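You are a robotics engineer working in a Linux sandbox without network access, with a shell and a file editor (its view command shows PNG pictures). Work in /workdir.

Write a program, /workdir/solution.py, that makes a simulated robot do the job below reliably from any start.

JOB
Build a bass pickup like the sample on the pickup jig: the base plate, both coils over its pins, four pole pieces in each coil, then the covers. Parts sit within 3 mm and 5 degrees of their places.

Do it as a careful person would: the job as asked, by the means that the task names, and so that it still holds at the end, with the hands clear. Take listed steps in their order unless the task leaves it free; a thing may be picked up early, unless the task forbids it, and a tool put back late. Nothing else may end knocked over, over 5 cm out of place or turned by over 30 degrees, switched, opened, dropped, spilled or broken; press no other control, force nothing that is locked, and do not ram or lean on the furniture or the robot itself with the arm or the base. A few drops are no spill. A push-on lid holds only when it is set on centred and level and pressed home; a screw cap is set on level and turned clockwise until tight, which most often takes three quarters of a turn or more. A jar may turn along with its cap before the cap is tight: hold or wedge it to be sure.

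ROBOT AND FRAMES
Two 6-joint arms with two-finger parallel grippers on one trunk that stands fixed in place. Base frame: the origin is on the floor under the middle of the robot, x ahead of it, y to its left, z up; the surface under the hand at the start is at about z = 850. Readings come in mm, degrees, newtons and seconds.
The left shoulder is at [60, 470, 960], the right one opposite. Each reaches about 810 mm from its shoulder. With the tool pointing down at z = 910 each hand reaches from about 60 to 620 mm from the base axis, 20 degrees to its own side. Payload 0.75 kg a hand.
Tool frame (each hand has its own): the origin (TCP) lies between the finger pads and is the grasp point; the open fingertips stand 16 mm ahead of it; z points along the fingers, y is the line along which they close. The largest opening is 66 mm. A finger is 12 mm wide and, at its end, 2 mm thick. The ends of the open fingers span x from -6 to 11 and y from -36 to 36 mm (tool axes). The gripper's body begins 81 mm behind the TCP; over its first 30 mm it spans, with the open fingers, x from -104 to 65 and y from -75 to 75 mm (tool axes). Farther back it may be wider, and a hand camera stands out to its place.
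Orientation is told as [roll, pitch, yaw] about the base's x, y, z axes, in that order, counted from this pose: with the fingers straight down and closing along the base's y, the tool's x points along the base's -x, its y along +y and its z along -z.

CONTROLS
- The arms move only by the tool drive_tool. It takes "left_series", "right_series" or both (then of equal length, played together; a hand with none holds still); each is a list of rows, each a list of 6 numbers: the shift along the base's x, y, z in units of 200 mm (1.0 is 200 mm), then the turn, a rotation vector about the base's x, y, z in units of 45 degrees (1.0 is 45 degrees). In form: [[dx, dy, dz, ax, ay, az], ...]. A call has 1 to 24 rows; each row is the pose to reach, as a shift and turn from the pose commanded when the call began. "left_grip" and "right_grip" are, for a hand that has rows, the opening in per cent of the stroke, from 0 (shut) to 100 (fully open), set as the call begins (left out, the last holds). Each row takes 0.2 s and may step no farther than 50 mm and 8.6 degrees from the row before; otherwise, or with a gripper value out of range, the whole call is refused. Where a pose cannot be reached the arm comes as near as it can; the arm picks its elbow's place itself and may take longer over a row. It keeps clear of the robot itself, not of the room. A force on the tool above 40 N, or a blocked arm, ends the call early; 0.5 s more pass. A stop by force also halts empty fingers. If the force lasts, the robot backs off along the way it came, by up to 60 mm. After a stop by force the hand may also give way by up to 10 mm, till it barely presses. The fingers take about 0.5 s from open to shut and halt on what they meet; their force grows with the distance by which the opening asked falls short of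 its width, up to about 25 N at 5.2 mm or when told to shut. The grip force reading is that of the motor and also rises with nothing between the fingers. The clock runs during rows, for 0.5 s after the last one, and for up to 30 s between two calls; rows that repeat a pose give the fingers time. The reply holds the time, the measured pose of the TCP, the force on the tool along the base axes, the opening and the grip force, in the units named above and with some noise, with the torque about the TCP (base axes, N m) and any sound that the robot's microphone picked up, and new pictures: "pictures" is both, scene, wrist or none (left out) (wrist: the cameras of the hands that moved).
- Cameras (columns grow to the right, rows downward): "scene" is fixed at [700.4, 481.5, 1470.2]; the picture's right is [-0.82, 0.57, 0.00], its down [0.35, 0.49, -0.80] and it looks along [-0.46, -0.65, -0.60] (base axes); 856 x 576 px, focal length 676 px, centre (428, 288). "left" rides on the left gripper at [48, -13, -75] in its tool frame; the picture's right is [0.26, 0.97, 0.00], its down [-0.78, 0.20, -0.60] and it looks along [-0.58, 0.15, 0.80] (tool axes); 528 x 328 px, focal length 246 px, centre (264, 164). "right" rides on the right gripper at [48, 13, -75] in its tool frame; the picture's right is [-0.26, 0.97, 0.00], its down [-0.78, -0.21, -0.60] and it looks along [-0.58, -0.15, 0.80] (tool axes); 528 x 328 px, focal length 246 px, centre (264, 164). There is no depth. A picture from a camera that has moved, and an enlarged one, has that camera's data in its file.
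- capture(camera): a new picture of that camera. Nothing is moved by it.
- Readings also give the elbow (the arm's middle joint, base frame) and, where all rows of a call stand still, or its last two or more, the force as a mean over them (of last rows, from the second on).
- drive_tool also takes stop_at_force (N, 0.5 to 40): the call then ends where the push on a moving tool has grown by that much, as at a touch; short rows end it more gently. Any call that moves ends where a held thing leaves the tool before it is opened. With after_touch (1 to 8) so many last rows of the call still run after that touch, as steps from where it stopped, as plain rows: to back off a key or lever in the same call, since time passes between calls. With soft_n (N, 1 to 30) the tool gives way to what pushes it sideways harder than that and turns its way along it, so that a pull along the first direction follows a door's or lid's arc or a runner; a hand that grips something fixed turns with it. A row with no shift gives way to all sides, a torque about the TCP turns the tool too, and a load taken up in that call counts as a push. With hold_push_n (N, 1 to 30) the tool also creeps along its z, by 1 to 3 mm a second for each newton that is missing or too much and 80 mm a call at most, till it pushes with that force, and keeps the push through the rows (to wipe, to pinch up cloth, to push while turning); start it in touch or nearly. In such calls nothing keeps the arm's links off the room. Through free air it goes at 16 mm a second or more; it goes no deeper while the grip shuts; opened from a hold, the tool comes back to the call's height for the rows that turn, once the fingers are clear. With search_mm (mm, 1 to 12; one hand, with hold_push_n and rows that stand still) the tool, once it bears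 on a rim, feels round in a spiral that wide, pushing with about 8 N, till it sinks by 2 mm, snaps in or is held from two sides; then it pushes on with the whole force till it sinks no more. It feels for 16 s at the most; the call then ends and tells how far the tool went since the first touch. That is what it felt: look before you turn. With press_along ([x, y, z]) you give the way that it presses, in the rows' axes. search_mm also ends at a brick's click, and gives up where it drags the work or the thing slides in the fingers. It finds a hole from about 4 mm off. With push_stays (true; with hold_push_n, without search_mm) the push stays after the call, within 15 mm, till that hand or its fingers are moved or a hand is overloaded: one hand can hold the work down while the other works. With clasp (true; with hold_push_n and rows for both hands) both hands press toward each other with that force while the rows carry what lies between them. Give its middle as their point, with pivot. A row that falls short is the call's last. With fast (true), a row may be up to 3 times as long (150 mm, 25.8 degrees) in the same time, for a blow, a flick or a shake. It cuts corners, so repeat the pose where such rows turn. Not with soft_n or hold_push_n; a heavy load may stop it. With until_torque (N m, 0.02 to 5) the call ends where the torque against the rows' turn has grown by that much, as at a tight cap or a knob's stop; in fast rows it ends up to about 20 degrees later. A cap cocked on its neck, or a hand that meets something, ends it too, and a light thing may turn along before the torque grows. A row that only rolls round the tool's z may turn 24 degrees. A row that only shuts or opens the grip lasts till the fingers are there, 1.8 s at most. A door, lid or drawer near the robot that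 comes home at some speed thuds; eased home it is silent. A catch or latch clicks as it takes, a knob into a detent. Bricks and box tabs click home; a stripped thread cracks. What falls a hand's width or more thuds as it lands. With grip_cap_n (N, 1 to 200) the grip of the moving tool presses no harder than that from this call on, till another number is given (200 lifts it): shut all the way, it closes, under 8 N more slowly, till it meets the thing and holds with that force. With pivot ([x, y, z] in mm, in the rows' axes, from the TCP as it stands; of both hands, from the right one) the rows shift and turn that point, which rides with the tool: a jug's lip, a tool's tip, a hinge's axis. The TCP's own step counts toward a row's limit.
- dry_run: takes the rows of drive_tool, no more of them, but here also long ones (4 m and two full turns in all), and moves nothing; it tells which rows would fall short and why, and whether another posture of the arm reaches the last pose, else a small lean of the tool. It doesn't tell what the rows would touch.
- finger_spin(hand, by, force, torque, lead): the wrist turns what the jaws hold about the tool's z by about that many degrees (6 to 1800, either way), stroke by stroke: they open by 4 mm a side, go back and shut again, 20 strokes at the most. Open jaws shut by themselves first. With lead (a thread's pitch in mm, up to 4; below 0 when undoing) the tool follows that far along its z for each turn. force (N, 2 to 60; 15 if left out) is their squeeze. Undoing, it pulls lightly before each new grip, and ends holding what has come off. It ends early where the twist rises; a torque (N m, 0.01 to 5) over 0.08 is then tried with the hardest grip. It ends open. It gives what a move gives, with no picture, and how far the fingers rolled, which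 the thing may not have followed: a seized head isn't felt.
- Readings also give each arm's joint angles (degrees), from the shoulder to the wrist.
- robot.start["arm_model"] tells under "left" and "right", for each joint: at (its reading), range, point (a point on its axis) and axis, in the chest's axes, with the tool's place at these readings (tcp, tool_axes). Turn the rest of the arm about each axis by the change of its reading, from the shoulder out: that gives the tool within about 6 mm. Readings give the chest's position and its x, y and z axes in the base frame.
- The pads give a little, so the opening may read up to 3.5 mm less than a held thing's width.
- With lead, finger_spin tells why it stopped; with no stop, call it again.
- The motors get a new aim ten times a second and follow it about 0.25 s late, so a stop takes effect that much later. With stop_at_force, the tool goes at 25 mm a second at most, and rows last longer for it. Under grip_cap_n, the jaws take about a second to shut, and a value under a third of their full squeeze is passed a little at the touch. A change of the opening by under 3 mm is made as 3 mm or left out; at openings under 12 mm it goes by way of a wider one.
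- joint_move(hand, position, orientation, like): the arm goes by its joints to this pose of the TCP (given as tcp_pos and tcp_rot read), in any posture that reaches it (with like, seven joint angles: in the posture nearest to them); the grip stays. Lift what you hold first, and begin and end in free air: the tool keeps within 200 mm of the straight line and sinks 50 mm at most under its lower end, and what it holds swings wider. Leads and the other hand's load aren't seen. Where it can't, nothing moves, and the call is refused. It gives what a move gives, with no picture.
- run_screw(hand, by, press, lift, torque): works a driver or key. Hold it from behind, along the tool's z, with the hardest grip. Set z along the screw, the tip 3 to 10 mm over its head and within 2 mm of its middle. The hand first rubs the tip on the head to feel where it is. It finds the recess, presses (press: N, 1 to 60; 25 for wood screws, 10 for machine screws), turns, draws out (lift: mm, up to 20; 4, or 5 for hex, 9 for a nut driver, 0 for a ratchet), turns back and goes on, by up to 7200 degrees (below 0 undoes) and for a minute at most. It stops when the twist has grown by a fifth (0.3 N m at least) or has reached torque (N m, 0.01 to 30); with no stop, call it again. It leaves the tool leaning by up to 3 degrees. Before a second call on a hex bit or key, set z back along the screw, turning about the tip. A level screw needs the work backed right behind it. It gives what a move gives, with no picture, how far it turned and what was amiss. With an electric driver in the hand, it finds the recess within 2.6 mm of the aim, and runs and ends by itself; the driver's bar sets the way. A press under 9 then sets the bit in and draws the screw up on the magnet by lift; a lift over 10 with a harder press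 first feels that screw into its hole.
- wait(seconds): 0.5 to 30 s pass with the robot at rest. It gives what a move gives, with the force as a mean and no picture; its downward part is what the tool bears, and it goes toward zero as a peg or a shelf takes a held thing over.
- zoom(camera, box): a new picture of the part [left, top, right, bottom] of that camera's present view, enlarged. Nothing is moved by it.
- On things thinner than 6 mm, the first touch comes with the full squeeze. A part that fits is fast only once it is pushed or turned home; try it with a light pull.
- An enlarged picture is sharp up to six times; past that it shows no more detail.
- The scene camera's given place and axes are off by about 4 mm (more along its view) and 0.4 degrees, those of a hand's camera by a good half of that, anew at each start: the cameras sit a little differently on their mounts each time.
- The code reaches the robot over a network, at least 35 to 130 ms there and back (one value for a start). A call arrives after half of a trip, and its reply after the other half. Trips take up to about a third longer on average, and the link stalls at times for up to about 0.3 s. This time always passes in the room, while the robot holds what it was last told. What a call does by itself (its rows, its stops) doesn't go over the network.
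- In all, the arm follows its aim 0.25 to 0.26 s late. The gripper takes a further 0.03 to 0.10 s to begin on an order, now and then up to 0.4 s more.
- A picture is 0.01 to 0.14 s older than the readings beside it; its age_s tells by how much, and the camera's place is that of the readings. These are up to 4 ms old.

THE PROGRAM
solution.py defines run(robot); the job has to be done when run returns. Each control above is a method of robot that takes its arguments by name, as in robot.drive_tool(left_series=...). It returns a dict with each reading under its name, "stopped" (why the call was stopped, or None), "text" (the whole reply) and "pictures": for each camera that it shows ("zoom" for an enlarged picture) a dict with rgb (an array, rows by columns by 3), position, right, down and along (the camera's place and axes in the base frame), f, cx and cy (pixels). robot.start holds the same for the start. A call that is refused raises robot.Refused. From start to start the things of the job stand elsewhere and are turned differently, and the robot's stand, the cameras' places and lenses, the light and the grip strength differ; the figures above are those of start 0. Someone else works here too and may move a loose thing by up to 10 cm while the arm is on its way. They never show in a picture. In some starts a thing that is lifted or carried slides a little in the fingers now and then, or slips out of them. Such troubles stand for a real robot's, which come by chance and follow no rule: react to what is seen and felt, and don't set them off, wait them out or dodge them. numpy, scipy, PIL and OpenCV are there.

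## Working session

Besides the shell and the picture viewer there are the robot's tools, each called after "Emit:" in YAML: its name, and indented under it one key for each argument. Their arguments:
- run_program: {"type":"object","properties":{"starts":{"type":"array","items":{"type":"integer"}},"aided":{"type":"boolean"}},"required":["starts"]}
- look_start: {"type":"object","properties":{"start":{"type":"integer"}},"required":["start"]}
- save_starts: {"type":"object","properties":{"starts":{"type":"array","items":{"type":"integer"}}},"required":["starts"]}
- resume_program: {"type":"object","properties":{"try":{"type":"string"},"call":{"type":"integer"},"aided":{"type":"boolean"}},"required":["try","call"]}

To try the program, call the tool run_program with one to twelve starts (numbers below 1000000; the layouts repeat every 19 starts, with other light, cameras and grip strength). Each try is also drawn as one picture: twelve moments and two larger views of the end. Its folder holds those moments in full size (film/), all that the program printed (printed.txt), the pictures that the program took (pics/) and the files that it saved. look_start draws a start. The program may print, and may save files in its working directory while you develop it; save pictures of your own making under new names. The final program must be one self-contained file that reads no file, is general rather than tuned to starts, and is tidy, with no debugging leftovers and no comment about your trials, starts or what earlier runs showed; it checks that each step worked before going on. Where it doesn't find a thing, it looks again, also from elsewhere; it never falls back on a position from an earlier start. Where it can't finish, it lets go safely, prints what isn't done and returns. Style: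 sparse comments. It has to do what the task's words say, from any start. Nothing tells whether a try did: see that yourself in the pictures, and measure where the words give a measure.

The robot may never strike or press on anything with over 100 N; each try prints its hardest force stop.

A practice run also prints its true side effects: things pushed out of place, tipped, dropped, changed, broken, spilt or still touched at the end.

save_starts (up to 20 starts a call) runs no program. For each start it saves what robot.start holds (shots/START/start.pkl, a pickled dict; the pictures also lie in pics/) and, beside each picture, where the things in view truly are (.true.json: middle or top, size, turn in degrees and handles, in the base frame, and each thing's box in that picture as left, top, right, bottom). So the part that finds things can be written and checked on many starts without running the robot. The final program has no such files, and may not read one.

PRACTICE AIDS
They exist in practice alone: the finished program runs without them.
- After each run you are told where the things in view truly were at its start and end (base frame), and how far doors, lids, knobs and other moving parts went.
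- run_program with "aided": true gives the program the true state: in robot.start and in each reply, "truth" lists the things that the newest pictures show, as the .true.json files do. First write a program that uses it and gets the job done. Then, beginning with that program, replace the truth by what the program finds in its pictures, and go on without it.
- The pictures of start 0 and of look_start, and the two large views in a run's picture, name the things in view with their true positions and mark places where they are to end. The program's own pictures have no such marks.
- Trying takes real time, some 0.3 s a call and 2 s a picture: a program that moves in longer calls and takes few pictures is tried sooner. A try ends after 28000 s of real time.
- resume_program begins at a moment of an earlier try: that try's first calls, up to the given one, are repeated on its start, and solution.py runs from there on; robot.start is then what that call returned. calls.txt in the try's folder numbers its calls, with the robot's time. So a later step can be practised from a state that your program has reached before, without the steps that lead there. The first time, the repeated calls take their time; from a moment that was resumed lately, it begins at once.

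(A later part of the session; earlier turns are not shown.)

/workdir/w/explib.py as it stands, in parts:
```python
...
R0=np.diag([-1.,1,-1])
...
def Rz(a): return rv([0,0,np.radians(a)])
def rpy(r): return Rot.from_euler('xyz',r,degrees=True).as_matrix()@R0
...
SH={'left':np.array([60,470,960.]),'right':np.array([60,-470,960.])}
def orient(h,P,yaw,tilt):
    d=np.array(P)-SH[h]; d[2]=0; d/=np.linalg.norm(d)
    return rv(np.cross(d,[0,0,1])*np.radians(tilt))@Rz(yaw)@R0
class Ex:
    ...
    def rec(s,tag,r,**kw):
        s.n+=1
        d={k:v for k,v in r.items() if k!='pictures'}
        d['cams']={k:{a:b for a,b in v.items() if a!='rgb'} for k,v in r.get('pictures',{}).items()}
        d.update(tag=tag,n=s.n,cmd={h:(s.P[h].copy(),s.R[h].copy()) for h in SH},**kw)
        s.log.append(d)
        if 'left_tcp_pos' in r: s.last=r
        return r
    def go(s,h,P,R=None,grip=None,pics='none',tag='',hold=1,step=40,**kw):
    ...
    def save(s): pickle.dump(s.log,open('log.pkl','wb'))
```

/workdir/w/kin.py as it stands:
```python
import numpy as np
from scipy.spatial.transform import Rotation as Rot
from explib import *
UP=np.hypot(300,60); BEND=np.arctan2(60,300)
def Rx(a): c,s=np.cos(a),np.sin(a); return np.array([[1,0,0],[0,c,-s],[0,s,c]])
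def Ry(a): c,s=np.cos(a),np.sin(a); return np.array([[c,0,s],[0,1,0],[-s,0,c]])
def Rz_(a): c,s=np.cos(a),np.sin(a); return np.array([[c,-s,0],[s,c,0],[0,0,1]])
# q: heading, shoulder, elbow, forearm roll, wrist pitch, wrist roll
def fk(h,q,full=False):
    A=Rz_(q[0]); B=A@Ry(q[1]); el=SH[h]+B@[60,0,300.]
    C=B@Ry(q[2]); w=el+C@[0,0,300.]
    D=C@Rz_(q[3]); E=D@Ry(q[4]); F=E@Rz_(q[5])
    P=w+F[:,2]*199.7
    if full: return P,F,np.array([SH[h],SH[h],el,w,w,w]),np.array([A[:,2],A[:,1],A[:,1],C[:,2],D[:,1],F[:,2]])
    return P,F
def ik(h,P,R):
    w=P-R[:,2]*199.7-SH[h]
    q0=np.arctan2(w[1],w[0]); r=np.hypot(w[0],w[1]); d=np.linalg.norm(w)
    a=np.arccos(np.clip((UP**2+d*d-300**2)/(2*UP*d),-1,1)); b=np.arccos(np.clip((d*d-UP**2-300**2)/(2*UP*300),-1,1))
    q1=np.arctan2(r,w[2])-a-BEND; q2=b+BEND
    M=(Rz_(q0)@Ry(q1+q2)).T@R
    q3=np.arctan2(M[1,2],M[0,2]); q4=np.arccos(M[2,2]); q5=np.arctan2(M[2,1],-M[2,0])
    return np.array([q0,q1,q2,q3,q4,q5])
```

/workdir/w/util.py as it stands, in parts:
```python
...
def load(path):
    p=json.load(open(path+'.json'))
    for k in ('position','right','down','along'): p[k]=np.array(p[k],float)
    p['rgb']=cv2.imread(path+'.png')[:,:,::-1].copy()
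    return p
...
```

Emit:
run_program:
  starts: [0,9]
  aided: true

```text
start 0: the program ran to its end; ended at 197 s after 174 calls; force stops 0; side effects: none; picture: runs/005_start0/film.png
truly, at the start (base frame, mm): base plate middle [358.0, -41.0, 867.0], turned -83.0 degrees; pickup coil middle [304.0, -284.0, 857.0], turned 56.0 degrees; pickup cover middle [458.0, -545.0, 858.0], turned -158.0 degrees; pole piece middle [419.0, 115.0, 859.0], turned -102.0 degrees; pole piece middle [499.0, 97.0, 859.0], turned -14.0 degrees; pole piece middle [422.0, -43.0, 859.0], turned -103.0 degrees; pole piece middle [455.0, -95.0, 867.0], turned -90.0 degrees; pickup coil middle [450.0, -431.0, 857.0], turned -26.0 degrees; pickup cover middle [536.0, -457.0, 858.0], turned -167.0 degrees; pole piece middle [319.0, 79.0, 859.0], turned 73.0 degrees; pole piece middle [454.0, 135.0, 859.0], turned -10.0 degrees; pole piece middle [492.0, 126.0, 859.0], turned 106.0 degrees; pole piece middle [495.0, -95.0, 867.0], turned -90.0 degrees; plate rest middle [358.0, -41.0, 856.0], turned -83.0 degrees; pole piece holder middle [475.0, -35.0, 857.0], turned -90.0 degrees; sample pickup middle [511.0, -250.0, 877.0], turned -90.0 degrees
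truly, at the end (base frame, mm): base plate middle [358.0, -41.0, 867.0], turned -83.0 degrees; pickup coil middle [304.0, -284.0, 857.0], turned 56.0 degrees; pickup cover middle [458.0, -545.0, 858.0], turned -158.0 degrees; pole piece middle [419.0, 115.0, 859.0], turned -102.0 degrees; pole piece middle [499.0, 97.0, 859.0], turned -14.0 degrees; pole piece middle [422.0, -43.0, 859.0], turned -103.0 degrees; pole piece middle [455.0, -95.0, 867.0], turned -90.0 degrees; pickup coil middle [450.0, -431.0, 857.0], turned -26.0 degrees; pickup cover middle [536.0, -457.0, 858.0], turned -167.0 degrees; pole piece middle [319.0, 79.0, 859.0], turned 73.0 degrees; pole piece middle [454.0, 135.0, 859.0], turned -10.0 degrees; pole piece middle [492.0, 126.0, 859.0], turned 106.0 degrees; pole piece middle [495.0, -95.0, 867.0], turned -90.0 degrees; sample pickup middle [511.0, -250.0, 877.0], turned -90.0 degrees; guitar pick middle [612.0, 205.0, 851.0], turned -90.0 degrees; guitar pick middle [598.0, 158.0, 851.0], turned -53.0 degrees
t: 197.1
left_tcp_pos: [390.8, 250.7, 952.6]
left_tcp_rot: [-1.1, 1.2, -42.4]
left_force: [-0.3, -0.2, 1.5]
left_torque: [-0.18, -0.14, 0.03]
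left_grip_width: 66.0
left_grip_force: 0.0
left_joint angles: [33.1, 11.0, 0.0, 96.6, 0.9, 73.7, -9.6]
left_elbow: [157.1, 407.0, 1243.0]
right_tcp_pos: [347.7, -299.7, 989.1]
right_tcp_rot: [0.2, 1.5, 30.5]
right_force: [1.6, 1.0, -2.6]
right_torque: [0.14, -0.1, 0.0]
right_grip_width: 66.0
right_grip_force: 0.1
right_joint angles: [30.5, -2.1, 0.0, 106.2, 0.2, 77.4, -0.1]
right_elbow: [102.0, -444.9, 1262.1]
chest position: [-0.0, 0.1, 959.9]
chest axes: [[1.0, 0.0, 0.0], [0.0, 1.0, 0.0], [0.0, 0.0, 1.0]]
right hand would fall short: row 1 (row 1: the arm is stretched; short by 360.0 mm and 0.0 degrees; no clear posture reaches the last pose from here)

start 9: the program ran to its end; ended at 184 s after 174 calls; force stops 0; side effects: none; picture: runs/005_start9/film.png
truly, at the start (base frame, mm): base plate middle [347.0, 160.0, 867.0], turned -92.0 degrees; pickup coil middle [337.0, -239.0, 857.0], turned -110.0 degrees; pickup cover middle [495.0, -349.0, 858.0], turned -2.0 degrees; pole piece middle [415.0, 203.0, 859.0], turned 34.0 degrees; pole piece middle [326.0, 280.0, 859.0], turned 175.0 degrees; pole piece middle [331.0, 333.0, 859.0], turned 84.0 degrees; pole piece middle [455.0, 105.0, 867.0], turned -90.0 degrees; pickup coil middle [544.0, -242.0, 857.0], turned -146.0 degrees; pickup cover middle [453.0, -195.0, 858.0], turned 83.0 degrees; pole piece middle [519.0, 164.0, 859.0], turned 103.0 degrees; pole piece middle [413.0, 141.0, 859.0], turned -96.0 degrees; pole piece middle [516.0, 301.0, 859.0], turned 125.0 degrees; pole piece middle [495.0, 105.0, 867.0], turned -90.0 degrees; plate rest middle [347.0, 160.0, 856.0], turned -92.0 degrees; sample pickup middle [511.0, -50.0, 877.0], turned -90.0 degrees; pole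 piece holder middle [475.0, 165.0, 857.0], turned -90.0 degrees
truly, at the end (base frame, mm): base plate middle [347.0, 160.0, 867.0], turned -92.0 degrees; pickup coil middle [337.0, -239.0, 857.0], turned -110.0 degrees; pickup cover middle [495.0, -349.0, 858.0], turned -2.0 degrees; pole piece middle [415.0, 203.0, 859.0], turned 34.0 degrees; pole piece middle [326.0, 280.0, 859.0], turned 175.0 degrees; pole piece middle [331.0, 333.0, 859.0], turned 84.0 degrees; pole piece middle [455.0, 105.0, 867.0], turned -90.0 degrees; pickup coil middle [544.0, -242.0, 857.0], turned -146.0 degrees; pickup cover middle [453.0, -195.0, 858.0], turned 83.0 degrees; pole piece middle [519.0, 164.0, 859.0], turned 103.0 degrees; pole piece middle [413.0, 141.0, 859.0], turned -96.0 degrees; pole piece middle [516.0, 301.0, 859.0], turned 125.0 degrees; pole piece middle [495.0, 105.0, 867.0], turned -90.0 degrees; plate rest middle [347.0, 160.0, 856.0], turned -92.0 degrees; pole piece holder middle [475.0, 165.0, 857.0], turned -90.0 degrees; guitar pick middle [596.0, 227.0, 851.0], turned 21.0 degrees
t: 183.6
left_tcp_pos: [395.2, 251.8, 934.7]
left_tcp_rot: [-1.1, 0.6, -43.0]
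left_force: [-0.5, 0.9, 1.1]
left_torque: [0.01, 0.14, 0.05]
left_grip_width: 65.9
left_grip_force: 0.0
left_joint angles: [32.6, 12.3, 0.0, 98.4, 1.1, 70.1, -10.8]
left_elbow: [163.0, 404.0, 1240.1]
right_tcp_pos: [349.9, -298.6, 991.9]
right_tcp_rot: [0.1, 1.2, 30.2]
right_force: [4.9, 3.6, 1.1]
right_torque: [0.02, 0.08, 0.02]
right_grip_width: 65.9
right_grip_force: 0.1
right_joint angles: [30.5, -2.0, 0.0, 105.5, 0.1, 77.7, 0.2]
right_elbow: [102.0, -445.0, 1262.0]
chest position: [-0.0, -0.0, 960.1]
chest axes: [[1.0, -0.0001, 0.0], [0.0001, 1.0, 0.0], [0.0, 0.0, 1.0]]
right hand would fall short: row 1 (row 1: the arm is stretched; short by 360.0 mm and 0.0 degrees; no clear posture reaches the last pose from here)
```

```bash
cd /workdir/w; cat ../runs/005_start9/printed.txt | grep -v ^left; python3 -c "import matplotlib; print(matplotlib.__version__)"; python3 -c "import torch" ; python3 -c "import mujoco"; pip list 2>/dev/null | head -40
```

```text
t: 183.6
right_tcp_pos: [349.9, -298.6, 991.9]
right_tcp_rot: [0.1, 1.2, 30.2]
right_force: [4.9, 3.6, 1.1]
right_torque: [0.02, 0.08, 0.02]
right_grip_width: 65.9
right_grip_force: 0.1
right_joint angles: [30.5, -2.0, 0.0, 105.5, 0.1, 77.7, 0.2]
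right_elbow: [102.0, -445.0, 1262.0]
chest position: [-0.0, -0.0, 960.1]
chest axes: [[1.0, -0.0001, 0.0], [0.0001, 1.0, 0.0], [0.0, 0.0, 1.0]]
right hand would fall short: row 1 (row 1: the arm is stretched; short by 360.0 mm and 0.0 degrees; no clear posture reaches the last pose from here)Traceback (most recent call last):
  File "<string>", line 1, in <module>
    import matplotlib; print(matplotlib.__version__)
    ^^^^^^^^^^^^^^^^^
ModuleNotFoundError: No module named 'matplotlib'
Traceback (most recent call last):
  File "<string>", line 1, in <module>
    import torch
ModuleNotFoundError: No module named 'torch'
```

```bash
cd /workdir/w; cat > fr.py <<'E'
from kin import *
import pickle,cv2
np.set_printoptions(precision=2,suppress=True,linewidth=200)
im=np.full((4*300,6*300,3),255,np.uint8); row=0
for run in ('005_start0','005_start9'):
  L=pickle.load(open(f'../runs/{run}/log.pkl','rb'))
  for h in ('right','left'):
    Q=np.degrees([ik(h,np.array(d[h+'_tcp_pos']),rpy(d[h+'_tcp_rot'])) for d in L[1:]])
    C=np.degrees([ik(h,*d['cmd'][h]) for d in L[1:]])
    tags=[d['tag'] for d in L[2:]]
    ask=C[1:]-Q[:-1]; lag=C[1:]-Q[1:]; mv=Q[1:]-Q[:-1]
    for j in range(6):
        o=np.array([j*300+150,row*300+150])
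        for k in (-1,-.5,0,.5,1): cv2.line(im,(o[0]-145,int(o[1]-k*90)),(o[0]+145,int(o[1]-k*90)),(200,200,200),1)
        for k in (-2,-1,0,1,2): cv2.line(im,(int(o[0]+k*55),o[1]-145),(int(o[0]+k*55),o[1]+145),(200,200,200),1)
        for a,l,t in zip(ask[:,j],lag[:,j],tags):
            cv2.circle(im,(int(o[0]+a*55),int(o[1]-l*90)),2,{'s0':(0,0,255),'s2':(255,0,0),'s9':(0,160,0)}[t],-1)
    for t in ('s0','s2','s9'):
        m=np.array(tags)==t
        print(run,h,t,'+',[f'{lag[m&(mv[:,j]>.1),j].mean():.2f}/{lag[m&(mv[:,j]>.1),j].std():.2f}' for j in range(6)],'-',[f'{lag[m&(mv[:,j]<-.1),j].mean():.2f}/{lag[m&(mv[:,j]<-.1),j].std():.2f}' for j in range(6)])
    row+=1
cv2.imwrite('m0.png',im)
E
python3 fr.py | tr -d "',"
```

```text
005_start0 right s0 + [0.27/0.14 0.35/0.21 0.46/0.20 -0.16/0.22 -1.22/0.22 0.61/0.21] - [0.04/0.19 -0.90/0.13 -0.11/0.32 -0.45/0.17 -1.42/0.22 0.54/0.26]
005_start0 right s2 + [0.33/0.15 0.26/0.15 0.49/0.21 -0.29/0.20 -1.29/0.17 0.70/0.19] - [0.04/0.12 -0.94/0.18 -0.07/0.22 -0.41/0.15 -1.27/0.19 0.60/0.21]
005_start0 right s9 + [0.27/0.13 0.36/0.14 0.38/0.20 -0.24/0.16 -1.16/0.20 0.66/0.21] - [-0.00/0.09 -0.82/0.12 -0.23/0.18 -0.46/0.16 -1.43/0.20 0.47/0.22]
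005_start0 left s0 + [-0.06/0.16 0.49/0.16 0.33/0.18 0.43/0.12 -1.18/0.24 -0.41/0.19] - [-0.29/0.10 -0.88/0.23 -0.29/0.29 0.09/0.14 -1.34/0.24 -0.54/0.19]
005_start0 left s2 + [-0.06/0.16 0.34/0.18 0.24/0.17 0.32/0.13 -1.30/0.18 -0.55/0.19] - [-0.27/0.17 -0.73/0.21 -0.16/0.30 0.08/0.13 -1.36/0.18 -0.52/0.20]
005_start0 left s9 + [-0.01/0.12 0.48/0.15 0.37/0.17 0.36/0.14 -1.09/0.19 -0.38/0.21] - [-0.31/0.10 -0.91/0.19 -0.27/0.23 0.05/0.12 -1.39/0.18 -0.53/0.15]
005_start9 right s0 + [0.32/0.07 -0.54/0.89 0.50/0.22 -0.25/0.16 -1.45/0.19 0.53/0.16] - [0.08/0.09 -1.21/0.32 0.25/0.31 -0.57/0.11 -1.39/0.19 0.44/0.20]
005_start9 right s2 + [0.30/0.07 0.22/0.00 0.62/0.15 -0.33/0.19 -1.37/0.16 0.61/0.16] - [0.09/0.10 -1.38/0.30 0.14/0.23 -0.49/0.14 -1.39/0.18 0.47/0.14]
005_start9 right s9 + [0.35/0.06 0.02/0.35 0.61/0.17 -0.25/0.14 -1.32/0.17 0.50/0.13] - [-0.04/0.07 -1.60/0.19 0.20/0.27 -0.55/0.15 -1.48/0.20 0.37/0.17]
005_start9 left s0 + [-0.02/0.08 0.26/0.32 0.23/0.14 0.29/0.14 -0.47/0.18 -0.19/0.21] - [-0.24/0.10 -1.06/0.12 -0.48/0.15 -0.03/0.14 -0.88/0.16 -0.37/0.21]
005_start9 left s2 + [-0.07/0.10 0.24/0.06 0.26/0.11 0.31/0.14 -0.52/0.12 -0.32/0.17] - [-0.22/0.07 -0.96/0.15 -0.45/0.13 -0.00/0.16 -0.91/0.14 -0.39/0.16]
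005_start9 left s9 + [-0.03/0.09 0.30/0.12 0.24/0.13 0.28/0.19 -0.53/0.13 -0.22/0.18] - [-0.30/0.08 -1.07/0.09 -0.40/0.12 -0.06/0.17 -0.90/0.13 -0.42/0.15]
```

View /workdir/w/m0.png

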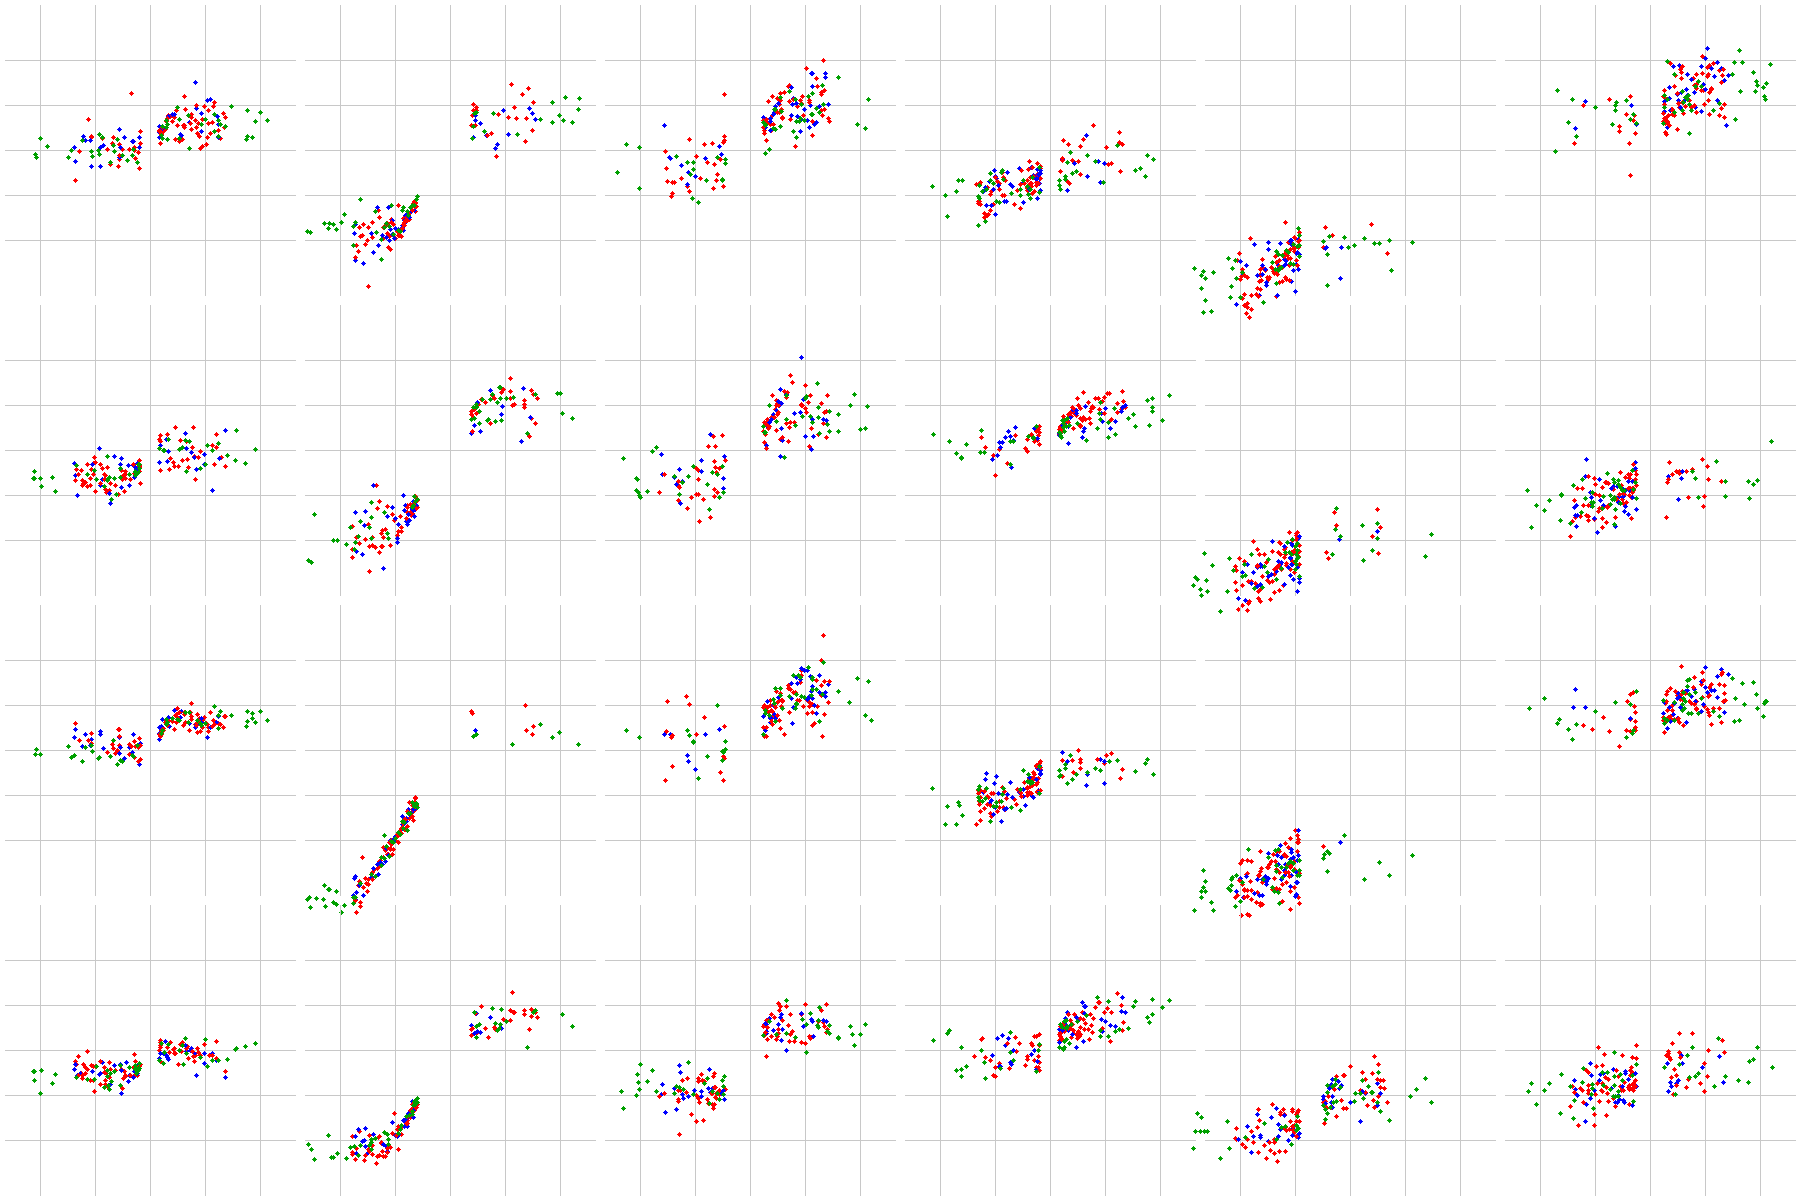

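```bash
cd /workdir/w; cat > fr2.py <<'E'
from kin import *
import pickle,cv2
np.set_printoptions(precision=2,suppress=True,linewidth=200)
def jac(h,q):
    P,F,pts,ax=fk(h,q,True); return np.vstack([np.cross(ax,P-pts).T,ax.T])
for run,h in (('005_start0','right'),('005_start0','left'),('005_start9','left')):
    L=pickle.load(open(f'../runs/{run}/log.pkl','rb'))
    Q=np.degrees([ik(h,np.array(d[h+'_tcp_pos']),rpy(d[h+'_tcp_rot'])) for d in L[1:]])
    C=np.degrees([ik(h,*d['cmd'][h]) for d in L[1:]])
    lag=C[1:]-Q[1:]; mv=Q[1:]-Q[:-1]; ask=C[1:]-Q[:-1]
    res=np.zeros_like(lag); ok=np.abs(mv)>0.08
    for j in range(6):
        A=np.c_[np.ones(len(mv)),np.sign(mv[:,j])]
        res[:,j]=lag[:,j]-A@np.linalg.lstsq(A[ok[:,j]],lag[ok[:,j],j],rcond=None)[0]
    m=ok[:,:3].all(1)
    print(run,h,m.sum(),res[m].std(0)); print(np.corrcoef(res[m].T))
    J=jac(h,np.radians(Q[5])); X=np.radians(res[m])@J.T; X[:,3:]=np.degrees(X[:,3:])
    print('cart',X.std(0),'autocorr',[round(np.corrcoef(res[1:,j],res[:-1,j])[0,1],2) for j in range(6)]); print(np.corrcoef(X.T))
E
python3 fr2.py
```

```text
005_start0 right 75 [0.12 0.14 0.23 0.16 0.23 0.23]
[[ 1.   -0.23  0.24 -0.4  -0.17  0.57]
 [-0.23  1.   -0.53  0.07  0.18 -0.  ]
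 [ 0.24 -0.53  1.   -0.17 -0.63  0.15]
 [-0.4   0.07 -0.17  1.    0.19 -0.47]
 [-0.17  0.18 -0.63  0.19  1.   -0.09]
 [ 0.57 -0.    0.15 -0.47 -0.09  1.  ]]
cart [0.95 0.77 1.02 0.15 0.18 0.18] autocorr [np.float64(0.22), np.float64(-0.06), np.float64(0.36), np.float64(-0.02), np.float64(-0.1), np.float64(0.04)]
[[ 1.    0.17  0.4   0.28 -0.45 -0.02]
 [ 0.17  1.    0.33  0.53 -0.29  0.08]
 [ 0.4   0.33  1.    0.36 -0.33  0.13]
 [ 0.28  0.53  0.36  1.   -0.3  -0.02]
 [-0.45 -0.29 -0.33 -0.3   1.   -0.22]
 [-0.02  0.08  0.13 -0.02 -0.22  1.  ]]
005_start0 left 80 [0.14 0.28 0.23 0.16 0.21 0.17]
[[ 1.    0.3  -0.16 -0.23 -0.05  0.63]
 [ 0.3   1.   -0.5  -0.06  0.05  0.05]
 [-0.16 -0.5   1.    0.03 -0.32 -0.01]
 [-0.23 -0.06  0.03  1.   -0.06 -0.22]
 [-0.05  0.05 -0.32 -0.06  1.    0.02]
 [ 0.63  0.05 -0.01 -0.22  0.02  1.  ]]
cart [1.18 0.94 1.73 0.2  0.27 0.14] autocorr [np.float64(0.22), np.float64(0.09), np.float64(0.22), np.float64(-0.24), np.float64(0.02), np.float64(0.12)]
[[ 1.   -0.03 -0.09 -0.16 -0.33  0.21]
 [-0.03  1.   -0.2   0.45  0.25 -0.02]
 [-0.09 -0.2   1.   -0.57 -0.69 -0.2 ]
 [-0.16  0.45 -0.57  1.    0.53 -0.12]
 [-0.33  0.25 -0.69  0.53  1.    0.16]
 [ 0.21 -0.02 -0.2  -0.12  0.16  1.  ]]
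005_start9 left 80 [0.1  0.23 0.16 0.19 0.14 0.18]
[[ 1.    0.09 -0.09 -0.61  0.08  0.56]
 [ 0.09  1.   -0.26 -0.04  0.36 -0.  ]
 [-0.09 -0.26  1.   -0.   -0.57  0.08]
 [-0.61 -0.04 -0.    1.   -0.05 -0.54]
 [ 0.08  0.36 -0.57 -0.05  1.    0.04]
 [ 0.56 -0.    0.08 -0.54  0.04  1.  ]]
cart [0.72 0.59 1.63 0.21 0.26 0.15] autocorr [np.float64(-0.1), np.float64(-0.04), np.float64(0.11), np.float64(-0.15), np.float64(-0.05), np.float64(-0.19)]
[[ 1.   -0.17  0.42 -0.22 -0.52  0.16]
 [-0.17  1.   -0.33  0.48  0.25 -0.05]
 [ 0.42 -0.33  1.   -0.63 -0.84 -0.  ]
 [-0.22  0.48 -0.63  1.    0.37 -0.13]
 [-0.52  0.25 -0.84  0.37  1.    0.05]
 [ 0.16 -0.05 -0.   -0.13  0.05  1.  ]]
```

```bash
cd /workdir; (cat w/explib.py; sed -n '4,$p' w/kin.py; cat <<'E'
def run(robot):
    e=Ex(robot); h='right'
    P0=np.array([380,-235,950.]); R=orient(h,P0,90,5)
    e.go(h,P0,R)
    def show(tag,r): print(tag,r['t'],np.round(np.array(r[h+'_tcp_pos'])-P0,1),r[h+'_tcp_rot'],r[h+'_joint angles'],r[h+'_force'])
    z=[0.]*6
    for i in range(8): show('zero',robot.drive_tool(right_series=[z],pictures='none'))
    for i in range(8): show('tiny',robot.drive_tool(right_series=[[0,0,(-1)**i*1e-4,0,0,0]],pictures='none'))
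    for i in range(6): show('zero12',robot.drive_tool(right_series=[z]*12,pictures='none'))
    for mode,kw,n,hold in (('plain',{},1,0),('hold',{},1,3),('slow',{},6,0),('stop',{'stop_at_force':30},2,0),('fast',{'fast':True},1,0)):
        for i in range(7):
            robot.drive_tool(right_series=[[0,0,.1,0,0,0]],pictures='none')
            show(mode,robot.drive_tool(right_series=[[0,0,-.1*(k+1)/n,0,0,0] for k in range(n)]+[[0,0,-.1,0,0,0]]*hold,pictures='none',**kw))
    for i in range(7):
        show('one',robot.drive_tool(right_series=[[0,0,.05,0,0,0],[0,0,.1,0,0,0],[0,0,.1,0,0,0],[0,0,.05,0,0,0],z],pictures='none'))
    o=list(Rot.from_matrix(R@R0.T).as_euler('xyz',degrees=True))
    for i in range(7):
        robot.drive_tool(right_series=[[0,0,.1,0,0,0]],pictures='none')
        show('jm',robot.joint_move(hand=h,position=list(P0),orientation=o))
E
) > solution.py
```

```text
(no output)
```

Emit:
run_program:
  starts: [0]
  aided: true

```text
start 0: the program ran to its end; ended at 133 s after 114 calls; force stops 0; side effects: none; picture: runs/006_start0/film.png
truly, at the start (base frame, mm): base plate middle [358.0, -41.0, 867.0], turned -83.0 degrees; pickup coil middle [304.0, -284.0, 857.0], turned 56.0 degrees; pickup cover middle [458.0, -545.0, 858.0], turned -158.0 degrees; pole piece middle [419.0, 115.0, 859.0], turned -102.0 degrees; pole piece middle [499.0, 97.0, 859.0], turned -14.0 degrees; pole piece middle [422.0, -43.0, 859.0], turned -103.0 degrees; pole piece middle [455.0, -95.0, 867.0], turned -90.0 degrees; pickup coil middle [450.0, -431.0, 857.0], turned -26.0 degrees; pickup cover middle [536.0, -457.0, 858.0], turned -167.0 degrees; pole piece middle [319.0, 79.0, 859.0], turned 73.0 degrees; pole piece middle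 [454.0, 135.0, 859.0], turned -10.0 degrees; pole piece middle [492.0, 126.0, 859.0], turned 106.0 degrees; pole piece middle [495.0, -95.0, 867.0], turned -90.0 degrees; plate rest middle [358.0, -41.0, 856.0], turned -83.0 degrees; pole piece holder middle [475.0, -35.0, 857.0], turned -90.0 degrees; sample pickup middle [511.0, -250.0, 877.0], turned -90.0 degrees
truly, at the end (base frame, mm): base plate middle [358.0, -41.0, 867.0], turned -83.0 degrees; pickup coil middle [304.0, -284.0, 857.0], turned 56.0 degrees; pickup cover middle [458.0, -545.0, 858.0], turned -158.0 degrees; pole piece middle [419.0, 115.0, 859.0], turned -102.0 degrees; pole piece middle [499.0, 97.0, 859.0], turned -14.0 degrees; pole piece middle [422.0, -43.0, 859.0], turned -103.0 degrees; pole piece middle [455.0, -95.0, 867.0], turned -90.0 degrees; pickup coil middle [450.0, -431.0, 857.0], turned -26.0 degrees; pickup cover middle [536.0, -457.0, 858.0], turned -167.0 degrees; pole piece middle [319.0, 79.0, 859.0], turned 73.0 degrees; pole piece middle [454.0, 135.0, 859.0], turned -10.0 degrees; pole piece middle [492.0, 126.0, 859.0], turned 106.0 degrees; pole piece middle [495.0, -95.0, 867.0], turned -90.0 degrees; sample pickup middle [511.0, -250.0, 877.0], turned -90.0 degrees; plate rest middle [358.0, -41.0, 856.0], turned -83.0 degrees; pole piece holder middle [475.0, -35.0, 857.0], turned -90.0 degrees
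[-0.5 -1.5  4.3] [-3.3, -2.8, 90.2] [36.0, 7.2, 0.0, 101.5, 0.3, 66.9, -54.2] [0.3, -1.0, 2.7]
stop 95.1 [-2.  -2.3  2.2] [-3.1, -2.6, 90.1] [36.0, 7.2, 0.0, 101.9, 0.3, 66.8, -54.2] [1.6, 1.1, 2.0]
stop 97.3 [-1.6 -0.8  3.3] [-3.3, -2.8, 90.1] [36.2, 7.2, 0.0, 101.8, 0.3, 66.7, -54.0] [0.2, -1.5, 2.8]
fast 99.0 [-2.7 -1.6  1.2] [-3.1, -2.7, 90.2] [36.2, 7.2, 0.0, 102.2, 0.3, 66.6, -54.0] [1.2, 1.1, 1.7]
fast 100.7 [-1.3 -0.7  4.7] [-3.3, -2.8, 90.1] [36.2, 7.2, 0.0, 101.5, 0.3, 67.0, -54.1] [-0.2, 0.0, 2.7]
fast 102.4 [-2.1 -1.4  4.7] [-3.1, -2.7, 90.1] [36.2, 7.1, 0.0, 101.7, 0.3, 67.1, -54.1] [0.5, 0.4, 1.8]
fast 104.0 [-1.9 -0.5  6.7] [-3.3, -2.8, 90.1] [36.3, 7.0, 0.0, 101.4, 0.3, 67.3, -54.0] [0.1, -0.2, 2.9]
fast 105.7 [-1.   0.4  4.3] [-3.3, -2.8, 90.1] [36.3, 7.4, 0.0, 101.4, 0.3, 67.0, -54.0] [0.1, -0.8, 1.9]
fast 107.4 [-0.8 -0.8  3.9] [-3.2, -2.7, 90.1] [36.1, 7.4, 0.0, 101.5, 0.3, 67.0, -54.1] [-0.7, 0.7, 1.9]
fast 109.1 [-0.5 -0.4  4.7] [-3.2, -2.8, 90.1] [36.1, 7.3, 0.0, 101.3, 0.3, 67.1, -54.1] [-0.1, 0.5, 2.4]
one 110.7 [-1.6 -1.4  2.7] [-3.1, -2.7, 90.1] [36.1, 7.3, 0.0, 101.8, 0.3, 66.9, -54.1] [0.6, 0.8, 2.3]
one 112.3 [-0.2 -0.3  4.1] [-3.3, -2.8, 90.1] [36.1, 7.4, 0.0, 101.3, 0.3, 67.0, -54.1] [0.1, 0.4, 3.2]
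one 114.0 [-1.2 -1.4  2.9] [-3.2, -2.7, 90.1] [36.1, 7.3, 0.0, 101.7, 0.3, 66.8, -54.1] [0.8, -0.7, 2.6]
one 115.6 [-1.3 -1.   3.1] [-3.2, -2.7, 90.2] [36.1, 7.3, 0.0, 101.7, 0.3, 66.9, -54.1] [1.0, -0.2, 1.7]
one 117.2 [-1.5 -1.1  3.8] [-3.1, -2.7, 90.2] [36.2, 7.3, 0.0, 101.6, 0.3, 67.1, -54.1] [1.3, 1.4, 1.8]
one 118.9 [-2.6 -1.7  3.6] [-3.0, -2.6, 90.2] [36.2, 7.2, 0.0, 101.8, 0.3, 67.2, -54.1] [1.9, 1.7, 1.6]
one 120.5 [-1.5 -1.2  4.4] [-3.3, -2.8, 90.2] [36.2, 7.1, 0.0, 101.7, 0.3, 67.0, -54.1] [0.9, -0.3, 1.9]
jm 122.3 [-0.9 -1.2 -1.6] [-3.5, -2.7, 90.2] [36.2, 7.5, 0.0, 102.4, 0.1, 65.7, -54.0] [-0.3, 0.3, 1.5]
jm 124.0 [-1.  -1.2 -1.6] [-3.5, -2.7, 90.2] [36.2, 7.5, 0.0, 102.4, 0.1, 65.7, -54.0] [0.2, -0.3, 1.7]
jm 125.8 [-1.2 -1.3 -1.6] [-3.5, -2.7, 90.2] [36.2, 7.5, 0.0, 102.4, 0.1, 65.7, -54.0] [0.9, 0.3, 1.9]
jm 127.5 [-1.  -1.3 -2.2] [-3.5, -2.7, 90.2] [36.2, 7.5, 0.0, 102.5, 0.1, 65.7, -54.0] [0.4, -0.4, 1.9]
jm 129.3 [-0.6 -1.  -1.5] [-3.5, -2.7, 90.2] [36.2, 7.6, 0.0, 102.3, 0.1, 65.8, -54.0] [0.7, -0.6, 2.4]
jm 131.0 [-1.  -1.2 -2.4] [-3.4, -2.6, 90.2] [36.2, 7.6, 0.0, 102.4, 0.1, 65.7, -54.0] [0.7, 0.1, 2.1]
jm 132.7 [-0.9 -1.1 -1.9] [-3.5, -2.7, 90.2] [36.2, 7.5, 0.0, 102.4, 0.1, 65.7, -54.0] [0.5, -0.1, 1.8]
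```

```bash
cd /workdir/w; cat ../runs/006_start0/printed.txt | tr -d ',' | cut -c1-125 | head -50
```

```text
zero 4.1 [-2.4 -1.8  3.1] [-3.4 -2.7 90.2] [36.2 7.0 0.0 102.1 0.2 66.5 -54.0] [-0.6 -0.5 0.8]
zero 4.9 [-2.3 -1.8  2.9] [-3.4 -2.7 90.2] [36.2 7.0 0.0 102.1 0.2 66.5 -54.0] [-0.2 -0.6 1.5]
zero 5.8 [-2.4 -1.9  2.8] [-3.4 -2.7 90.2] [36.2 7.0 0.0 102.2 0.2 66.5 -54.1] [0.6 -0.7 2.6]
zero 6.6 [-2.4 -1.9  2.7] [-3.3 -2.7 90.2] [36.2 7.0 0.0 102.2 0.2 66.5 -54.1] [-1.5 -0.4 1.3]
zero 7.5 [-2.4 -1.9  2.5] [-3.3 -2.7 90.2] [36.2 7.0 0.0 102.2 0.2 66.5 -54.1] [-1.1 -0.7 1.7]
zero 8.3 [-2.4 -2.   2.4] [-3.3 -2.7 90.2] [36.2 7.1 0.0 102.2 0.2 66.5 -54.1] [-0.1 0.0 1.7]
zero 9.1 [-2.4 -2.   2.1] [-3.3 -2.7 90.2] [36.2 7.1 0.0 102.2 0.2 66.5 -54.1] [-0.7 0.0 2.4]
zero 9.9 [-2.4 -2.1  2. ] [-3.3 -2.7 90.2] [36.2 7.1 0.0 102.2 0.2 66.5 -54.1] [-0.8 0.0 1.1]
tiny 10.8 [-2.4 -2.1  1.9] [-3.3 -2.7 90.2] [36.2 7.1 0.0 102.2 0.2 66.5 -54.1] [-0.7 -0.2 0.8]
tiny 11.6 [-2.4 -2.1  1.8] [-3.2 -2.7 90.2] [36.2 7.1 0.0 102.2 0.2 66.5 -54.1] [-1.5 -0.5 1.0]
tiny 12.4 [-2.5 -2.2  1.7] [-3.2 -2.7 90.2] [36.2 7.1 0.0 102.2 0.2 66.5 -54.1] [-0.9 -0.7 0.9]
tiny 13.3 [-2.5 -2.2  1.6] [-3.2 -2.6 90.2] [36.2 7.1 0.0 102.2 0.2 66.5 -54.1] [-1.0 0.1 1.0]
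tiny 14.1 [-2.5 -2.   1.7] [-3.2 -2.6 90.2] [36.2 7.1 0.0 102.2 0.2 66.5 -54.1] [-0.9 -0.6 1.6]
tiny 14.9 [-2.5 -2.   1.7] [-3.2 -2.6 90.2] [36.1 7.1 0.0 102.3 0.2 66.5 -54.1] [-0.6 -1.2 0.8]
tiny 15.8 [-2.5 -2.   1.6] [-3.2 -2.6 90.1] [36.1 7.1 0.0 102.3 0.2 66.5 -54.1] [-1.2 -0.5 0.1]
tiny 16.6 [-2.5 -2.   1.6] [-3.2 -2.6 90.1] [36.1 7.1 0.0 102.3 0.2 66.5 -54.1] [-0.8 -1.5 -0.1]
zero12 19.6 [-2.5 -2.1  1.4] [-3.2 -2.6 90.1] [36.1 7.2 0.0 102.3 0.2 66.5 -54.1] [-2.3 -1.3 0.6]
zero12 22.7 [-2.5 -2.1  1.2] [-3.1 -2.6 90.1] [36.1 7.2 0.0 102.3 0.3 66.5 -54.1] [-1.4 -0.7 0.9]
zero12 25.7 [-2.4 -2.3  0.9] [-3.1 -2.6 90.1] [36.1 7.2 0.0 102.3 0.3 66.5 -54.1] [-1.1 -0.1 0.1]
zero12 28.8 [-2.3 -2.3  0.7] [-3.1 -2.6 90.1] [36.1 7.2 0.0 102.3 0.3 66.5 -54.1] [-0.9 0.0 1.3]
zero12 31.8 [-2.3 -2.4  0.6] [-3.1 -2.6 90.1] [36.1 7.2 0.0 102.3 0.3 66.5 -54.1] [-0.3 -0.4 -0.2]
zero12 34.9 [-2.3 -2.4  0.5] [-3.1 -2.6 90.1] [36.1 7.3 0.0 102.3 0.3 66.5 -54.1] [-0.8 -0.1 0.5]
plain 36.5 [-2.5 -2.4  1.7] [-3.1 -2.6 90.1] [36.1 7.1 0.0 102.2 0.3 66.6 -54.1] [1.1 0.6 1.5]
plain 38.3 [-2.8 -2.7  2.3] [-3.1 -2.6 90.1] [36.1 7.1 0.0 102.2 0.3 66.8 -54.1] [1.1 0.6 2.1]
plain 40.0 [-1.9 -1.9  3.4] [-3.3 -2.8 90.1] [36.1 7.0 0.0 102.0 0.3 66.7 -54.1] [0.6 -0.4 2.1]
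plain 41.7 [-1.  -1.1  1.4] [-3.3 -2.7 90.2] [36.1 7.4 0.0 101.9 0.3 66.4 -54.1] [0.7 -0.7 3.4]
plain 43.3 [-2.3 -2.2 -0.1] [-2.9 -2.5 90.1] [36.1 7.4 0.0 102.2 0.3 66.6 -54.1] [1.8 2.1 1.2]
plain 45.0 [-1.5 -3.1  3.3] [-3.3 -2.8 90.1] [35.9 7.0 0.0 102.1 0.3 66.6 -54.3] [-0.6 0.6 0.9]
plain 46.6 [-0.7 -2.   4.7] [-3.3 -2.8 90.2] [35.9 7.1 0.0 101.6 0.3 67.0 -54.3] [-0.6 0.5 2.0]
hold 48.9 [ 0.7 -1.6  4.8] [-3.3 -2.8 90.2] [35.9 7.4 0.0 101.3 0.3 67.1 -54.3] [-0.6 1.0 2.7]
hold 51.2 [ 1.2 -1.2  4.8] [-3.3 -2.8 90.2] [35.9 7.5 0.0 101.1 0.3 67.2 -54.3] [0.5 0.3 2.1]
hold 53.5 [-0.7 -2.4  1.9] [-3.0 -2.6 90.1] [35.9 7.4 0.0 101.7 0.3 66.9 -54.3] [1.1 1.0 0.9]
hold 55.7 [-1.7 -2.5  1.8] [-3.0 -2.6 90.2] [36.0 7.3 0.0 101.9 0.3 66.8 -54.2] [2.0 1.1 1.7]
hold 58.0 [-1.6 -1.7  3.3] [-3.3 -2.8 90.2] [36.1 7.1 0.0 102.0 0.3 66.6 -54.2] [0.1 0.6 2.3]
hold 60.3 [-2.1 -1.8  2.8] [-3.2 -2.7 90.2] [36.1 7.1 0.0 102.1 0.3 66.6 -54.1] [0.2 0.2 1.7]
hold 62.5 [-2.6 -2.   2.7] [-3.1 -2.7 90.2] [36.1 7.1 0.0 102.1 0.3 66.8 -54.1] [1.0 1.0 1.4]
slow 65.2 [-1.4 -1.2  5.7] [-3.3 -2.8 90.2] [36.1 7.0 0.0 101.5 0.3 67.1 -54.1] [0.4 -0.3 2.4]
slow 67.9 [-1.7 -1.5  3.7] [-3.2 -2.7 90.2] [36.1 7.1 0.0 101.8 0.3 66.9 -54.1] [1.0 -0.6 2.1]
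slow 70.6 [-1.4 -1.1  4. ] [-3.3 -2.8 90.2] [36.1 7.2 0.0 101.7 0.3 66.9 -54.1] [0.0 0.4 1.8]
slow 73.3 [-1.3 -1.4  4.2] [-3.2 -2.7 90.1] [36.1 7.2 0.0 101.6 0.3 67.0 -54.1] [1.3 0.9 2.6]
slow 76.0 [-1.4 -1.4  4.4] [-3.2 -2.7 90.2] [36.1 7.2 0.0 101.6 0.3 67.0 -54.1] [0.8 0.4 1.7]
slow 78.7 [-1.3 -1.4  4.7] [-3.3 -2.8 90.2] [36.1 7.1 0.0 101.6 0.3 67.0 -54.1] [-0.2 0.8 2.2]
slow 81.3 [-0.6 -0.5  4. ] [-3.3 -2.8 90.2] [36.1 7.3 0.0 101.5 0.3 66.9 -54.1] [0.4 0.4 2.2]
stop 83.6 [-2.8 -1.4  4.2] [-3.2 -2.7 90.2] [36.2 7.0 0.0 101.9 0.3 66.9 -54.0] [1.1 0.4 1.7]
stop 85.8 [-3.1 -2.5  4.8] [-3.2 -2.7 90.2] [36.1 6.8 0.0 102.1 0.3 67.0 -54.1] [1.0 0.6 1.5]
stop 88.3 [-0.8 -2.2  6. ] [-3.3 -2.8 90.2] [36.0 7.0 0.0 101.5 0.3 67.2 -54.3] [0.0 0.7 1.6]
stop 90.5 [-0.6 -1.8  5. ] [-3.3 -2.8 90.2] [36.0 7.1 0.0 101.5 0.3 67.1 -54.3] [-0.3 1.3 2.5]
stop 92.8 [-0.5 -1.5  4.3] [-3.3 -2.8 90.2] [36.0 7.2 0.0 101.5 0.3 66.9 -54.2] [0.3 -1.0 2.7]
stop 95.1 [-2.  -2.3  2.2] [-3.1 -2.6 90.1] [36.0 7.2 0.0 101.9 0.3 66.8 -54.2] [1.6 1.1 2.0]
stop 97.3 [-1.6 -0.8  3.3] [-3.3 -2.8 90.1] [36.2 7.2 0.0 101.8 0.3 66.7 -54.0] [0.2 -1.5 2.8]
```

```bash
cd /workdir; (cat w/explib.py; sed -n '4,$p' w/kin.py; cat <<'E'
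def run(robot):
    e=Ex(robot); T=e.T; h='right'
    sam=np.array(T['sample pickup'][0]['centre'])
    jig=np.array([sam[0]-128,sam[1],868])
    rng=np.random.default_rng(2)
    def jm(P,R,tag):
        o=list(Rot.from_matrix(R@R0.T).as_euler('xyz',degrees=True))
        q=np.degrees(ik(h,P,R))
        try: r=robot.joint_move(hand=h,position=[float(v) for v in P],orientation=o,like=[q[0],q[1],0,q[2],q[3],q[4],q[5]])
        except robot.Refused as ex:
            print('refused',tag,P,ex); return
        e.P[h],e.R[h]=np.array(P,float),R
        return e.rec(tag,r)
    P=jig+[0,0,75]; R=orient(h,P,90,10)
    r=jm(P,R,'first'); print(r['t'],r[h+'_tcp_pos'],r[h+'_tcp_rot'],P)
    q0=ik(h,P,R)
    band=np.radians([.2,.7,.45,.2,.2,.15])
    for i in range(90):
        q=ik(h,np.array(e.last[h+'_tcp_pos']),rpy(e.last[h+'_tcp_rot']))
        s=np.where(rng.uniform(-1,1,6)>(q-q0)/np.radians(1.0),1,-1)
        qc=q+s*(band*0.7+np.radians(rng.uniform(0,1,6)**1.5*1.0))-np.radians([0,.1,0,0,.2,0])
        jm(*fk(h,qc),'s0')
    print(e.last['t'])
    t=min(T['pickup coil'],key=lambda t:np.linalg.norm(np.array(t['centre'])-SH[h]))
    c=np.array(t['centre']); R=Rz((t['yaw']+60)%180-60)@R0
    for z in (960,910,890,880,875,870,866,880):
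        r=jm([c[0],c[1],z],R,'coil')
        if r: print(z,r['t'],r[h+'_tcp_pos'],r[h+'_force'],r['stopped'])
    r=robot.drive_tool(right_series=[[0]*6],right_grip=0,pictures='wrist'); print(r['t'],r[h+'_tcp_pos'],r[h+'_grip_width'],r[h+'_grip_force'])
    for z in (884,900,884,880,876):
        r=jm([c[0],c[1],z],R,'coil')
        if r: print(z,r['t'],r[h+'_tcp_pos'],r[h+'_force'],r['stopped'],r[h+'_grip_width'])
        if z==900: robot.capture(camera=h)
    e.save()
E
) > solution.py
```

```text
(no output)
```

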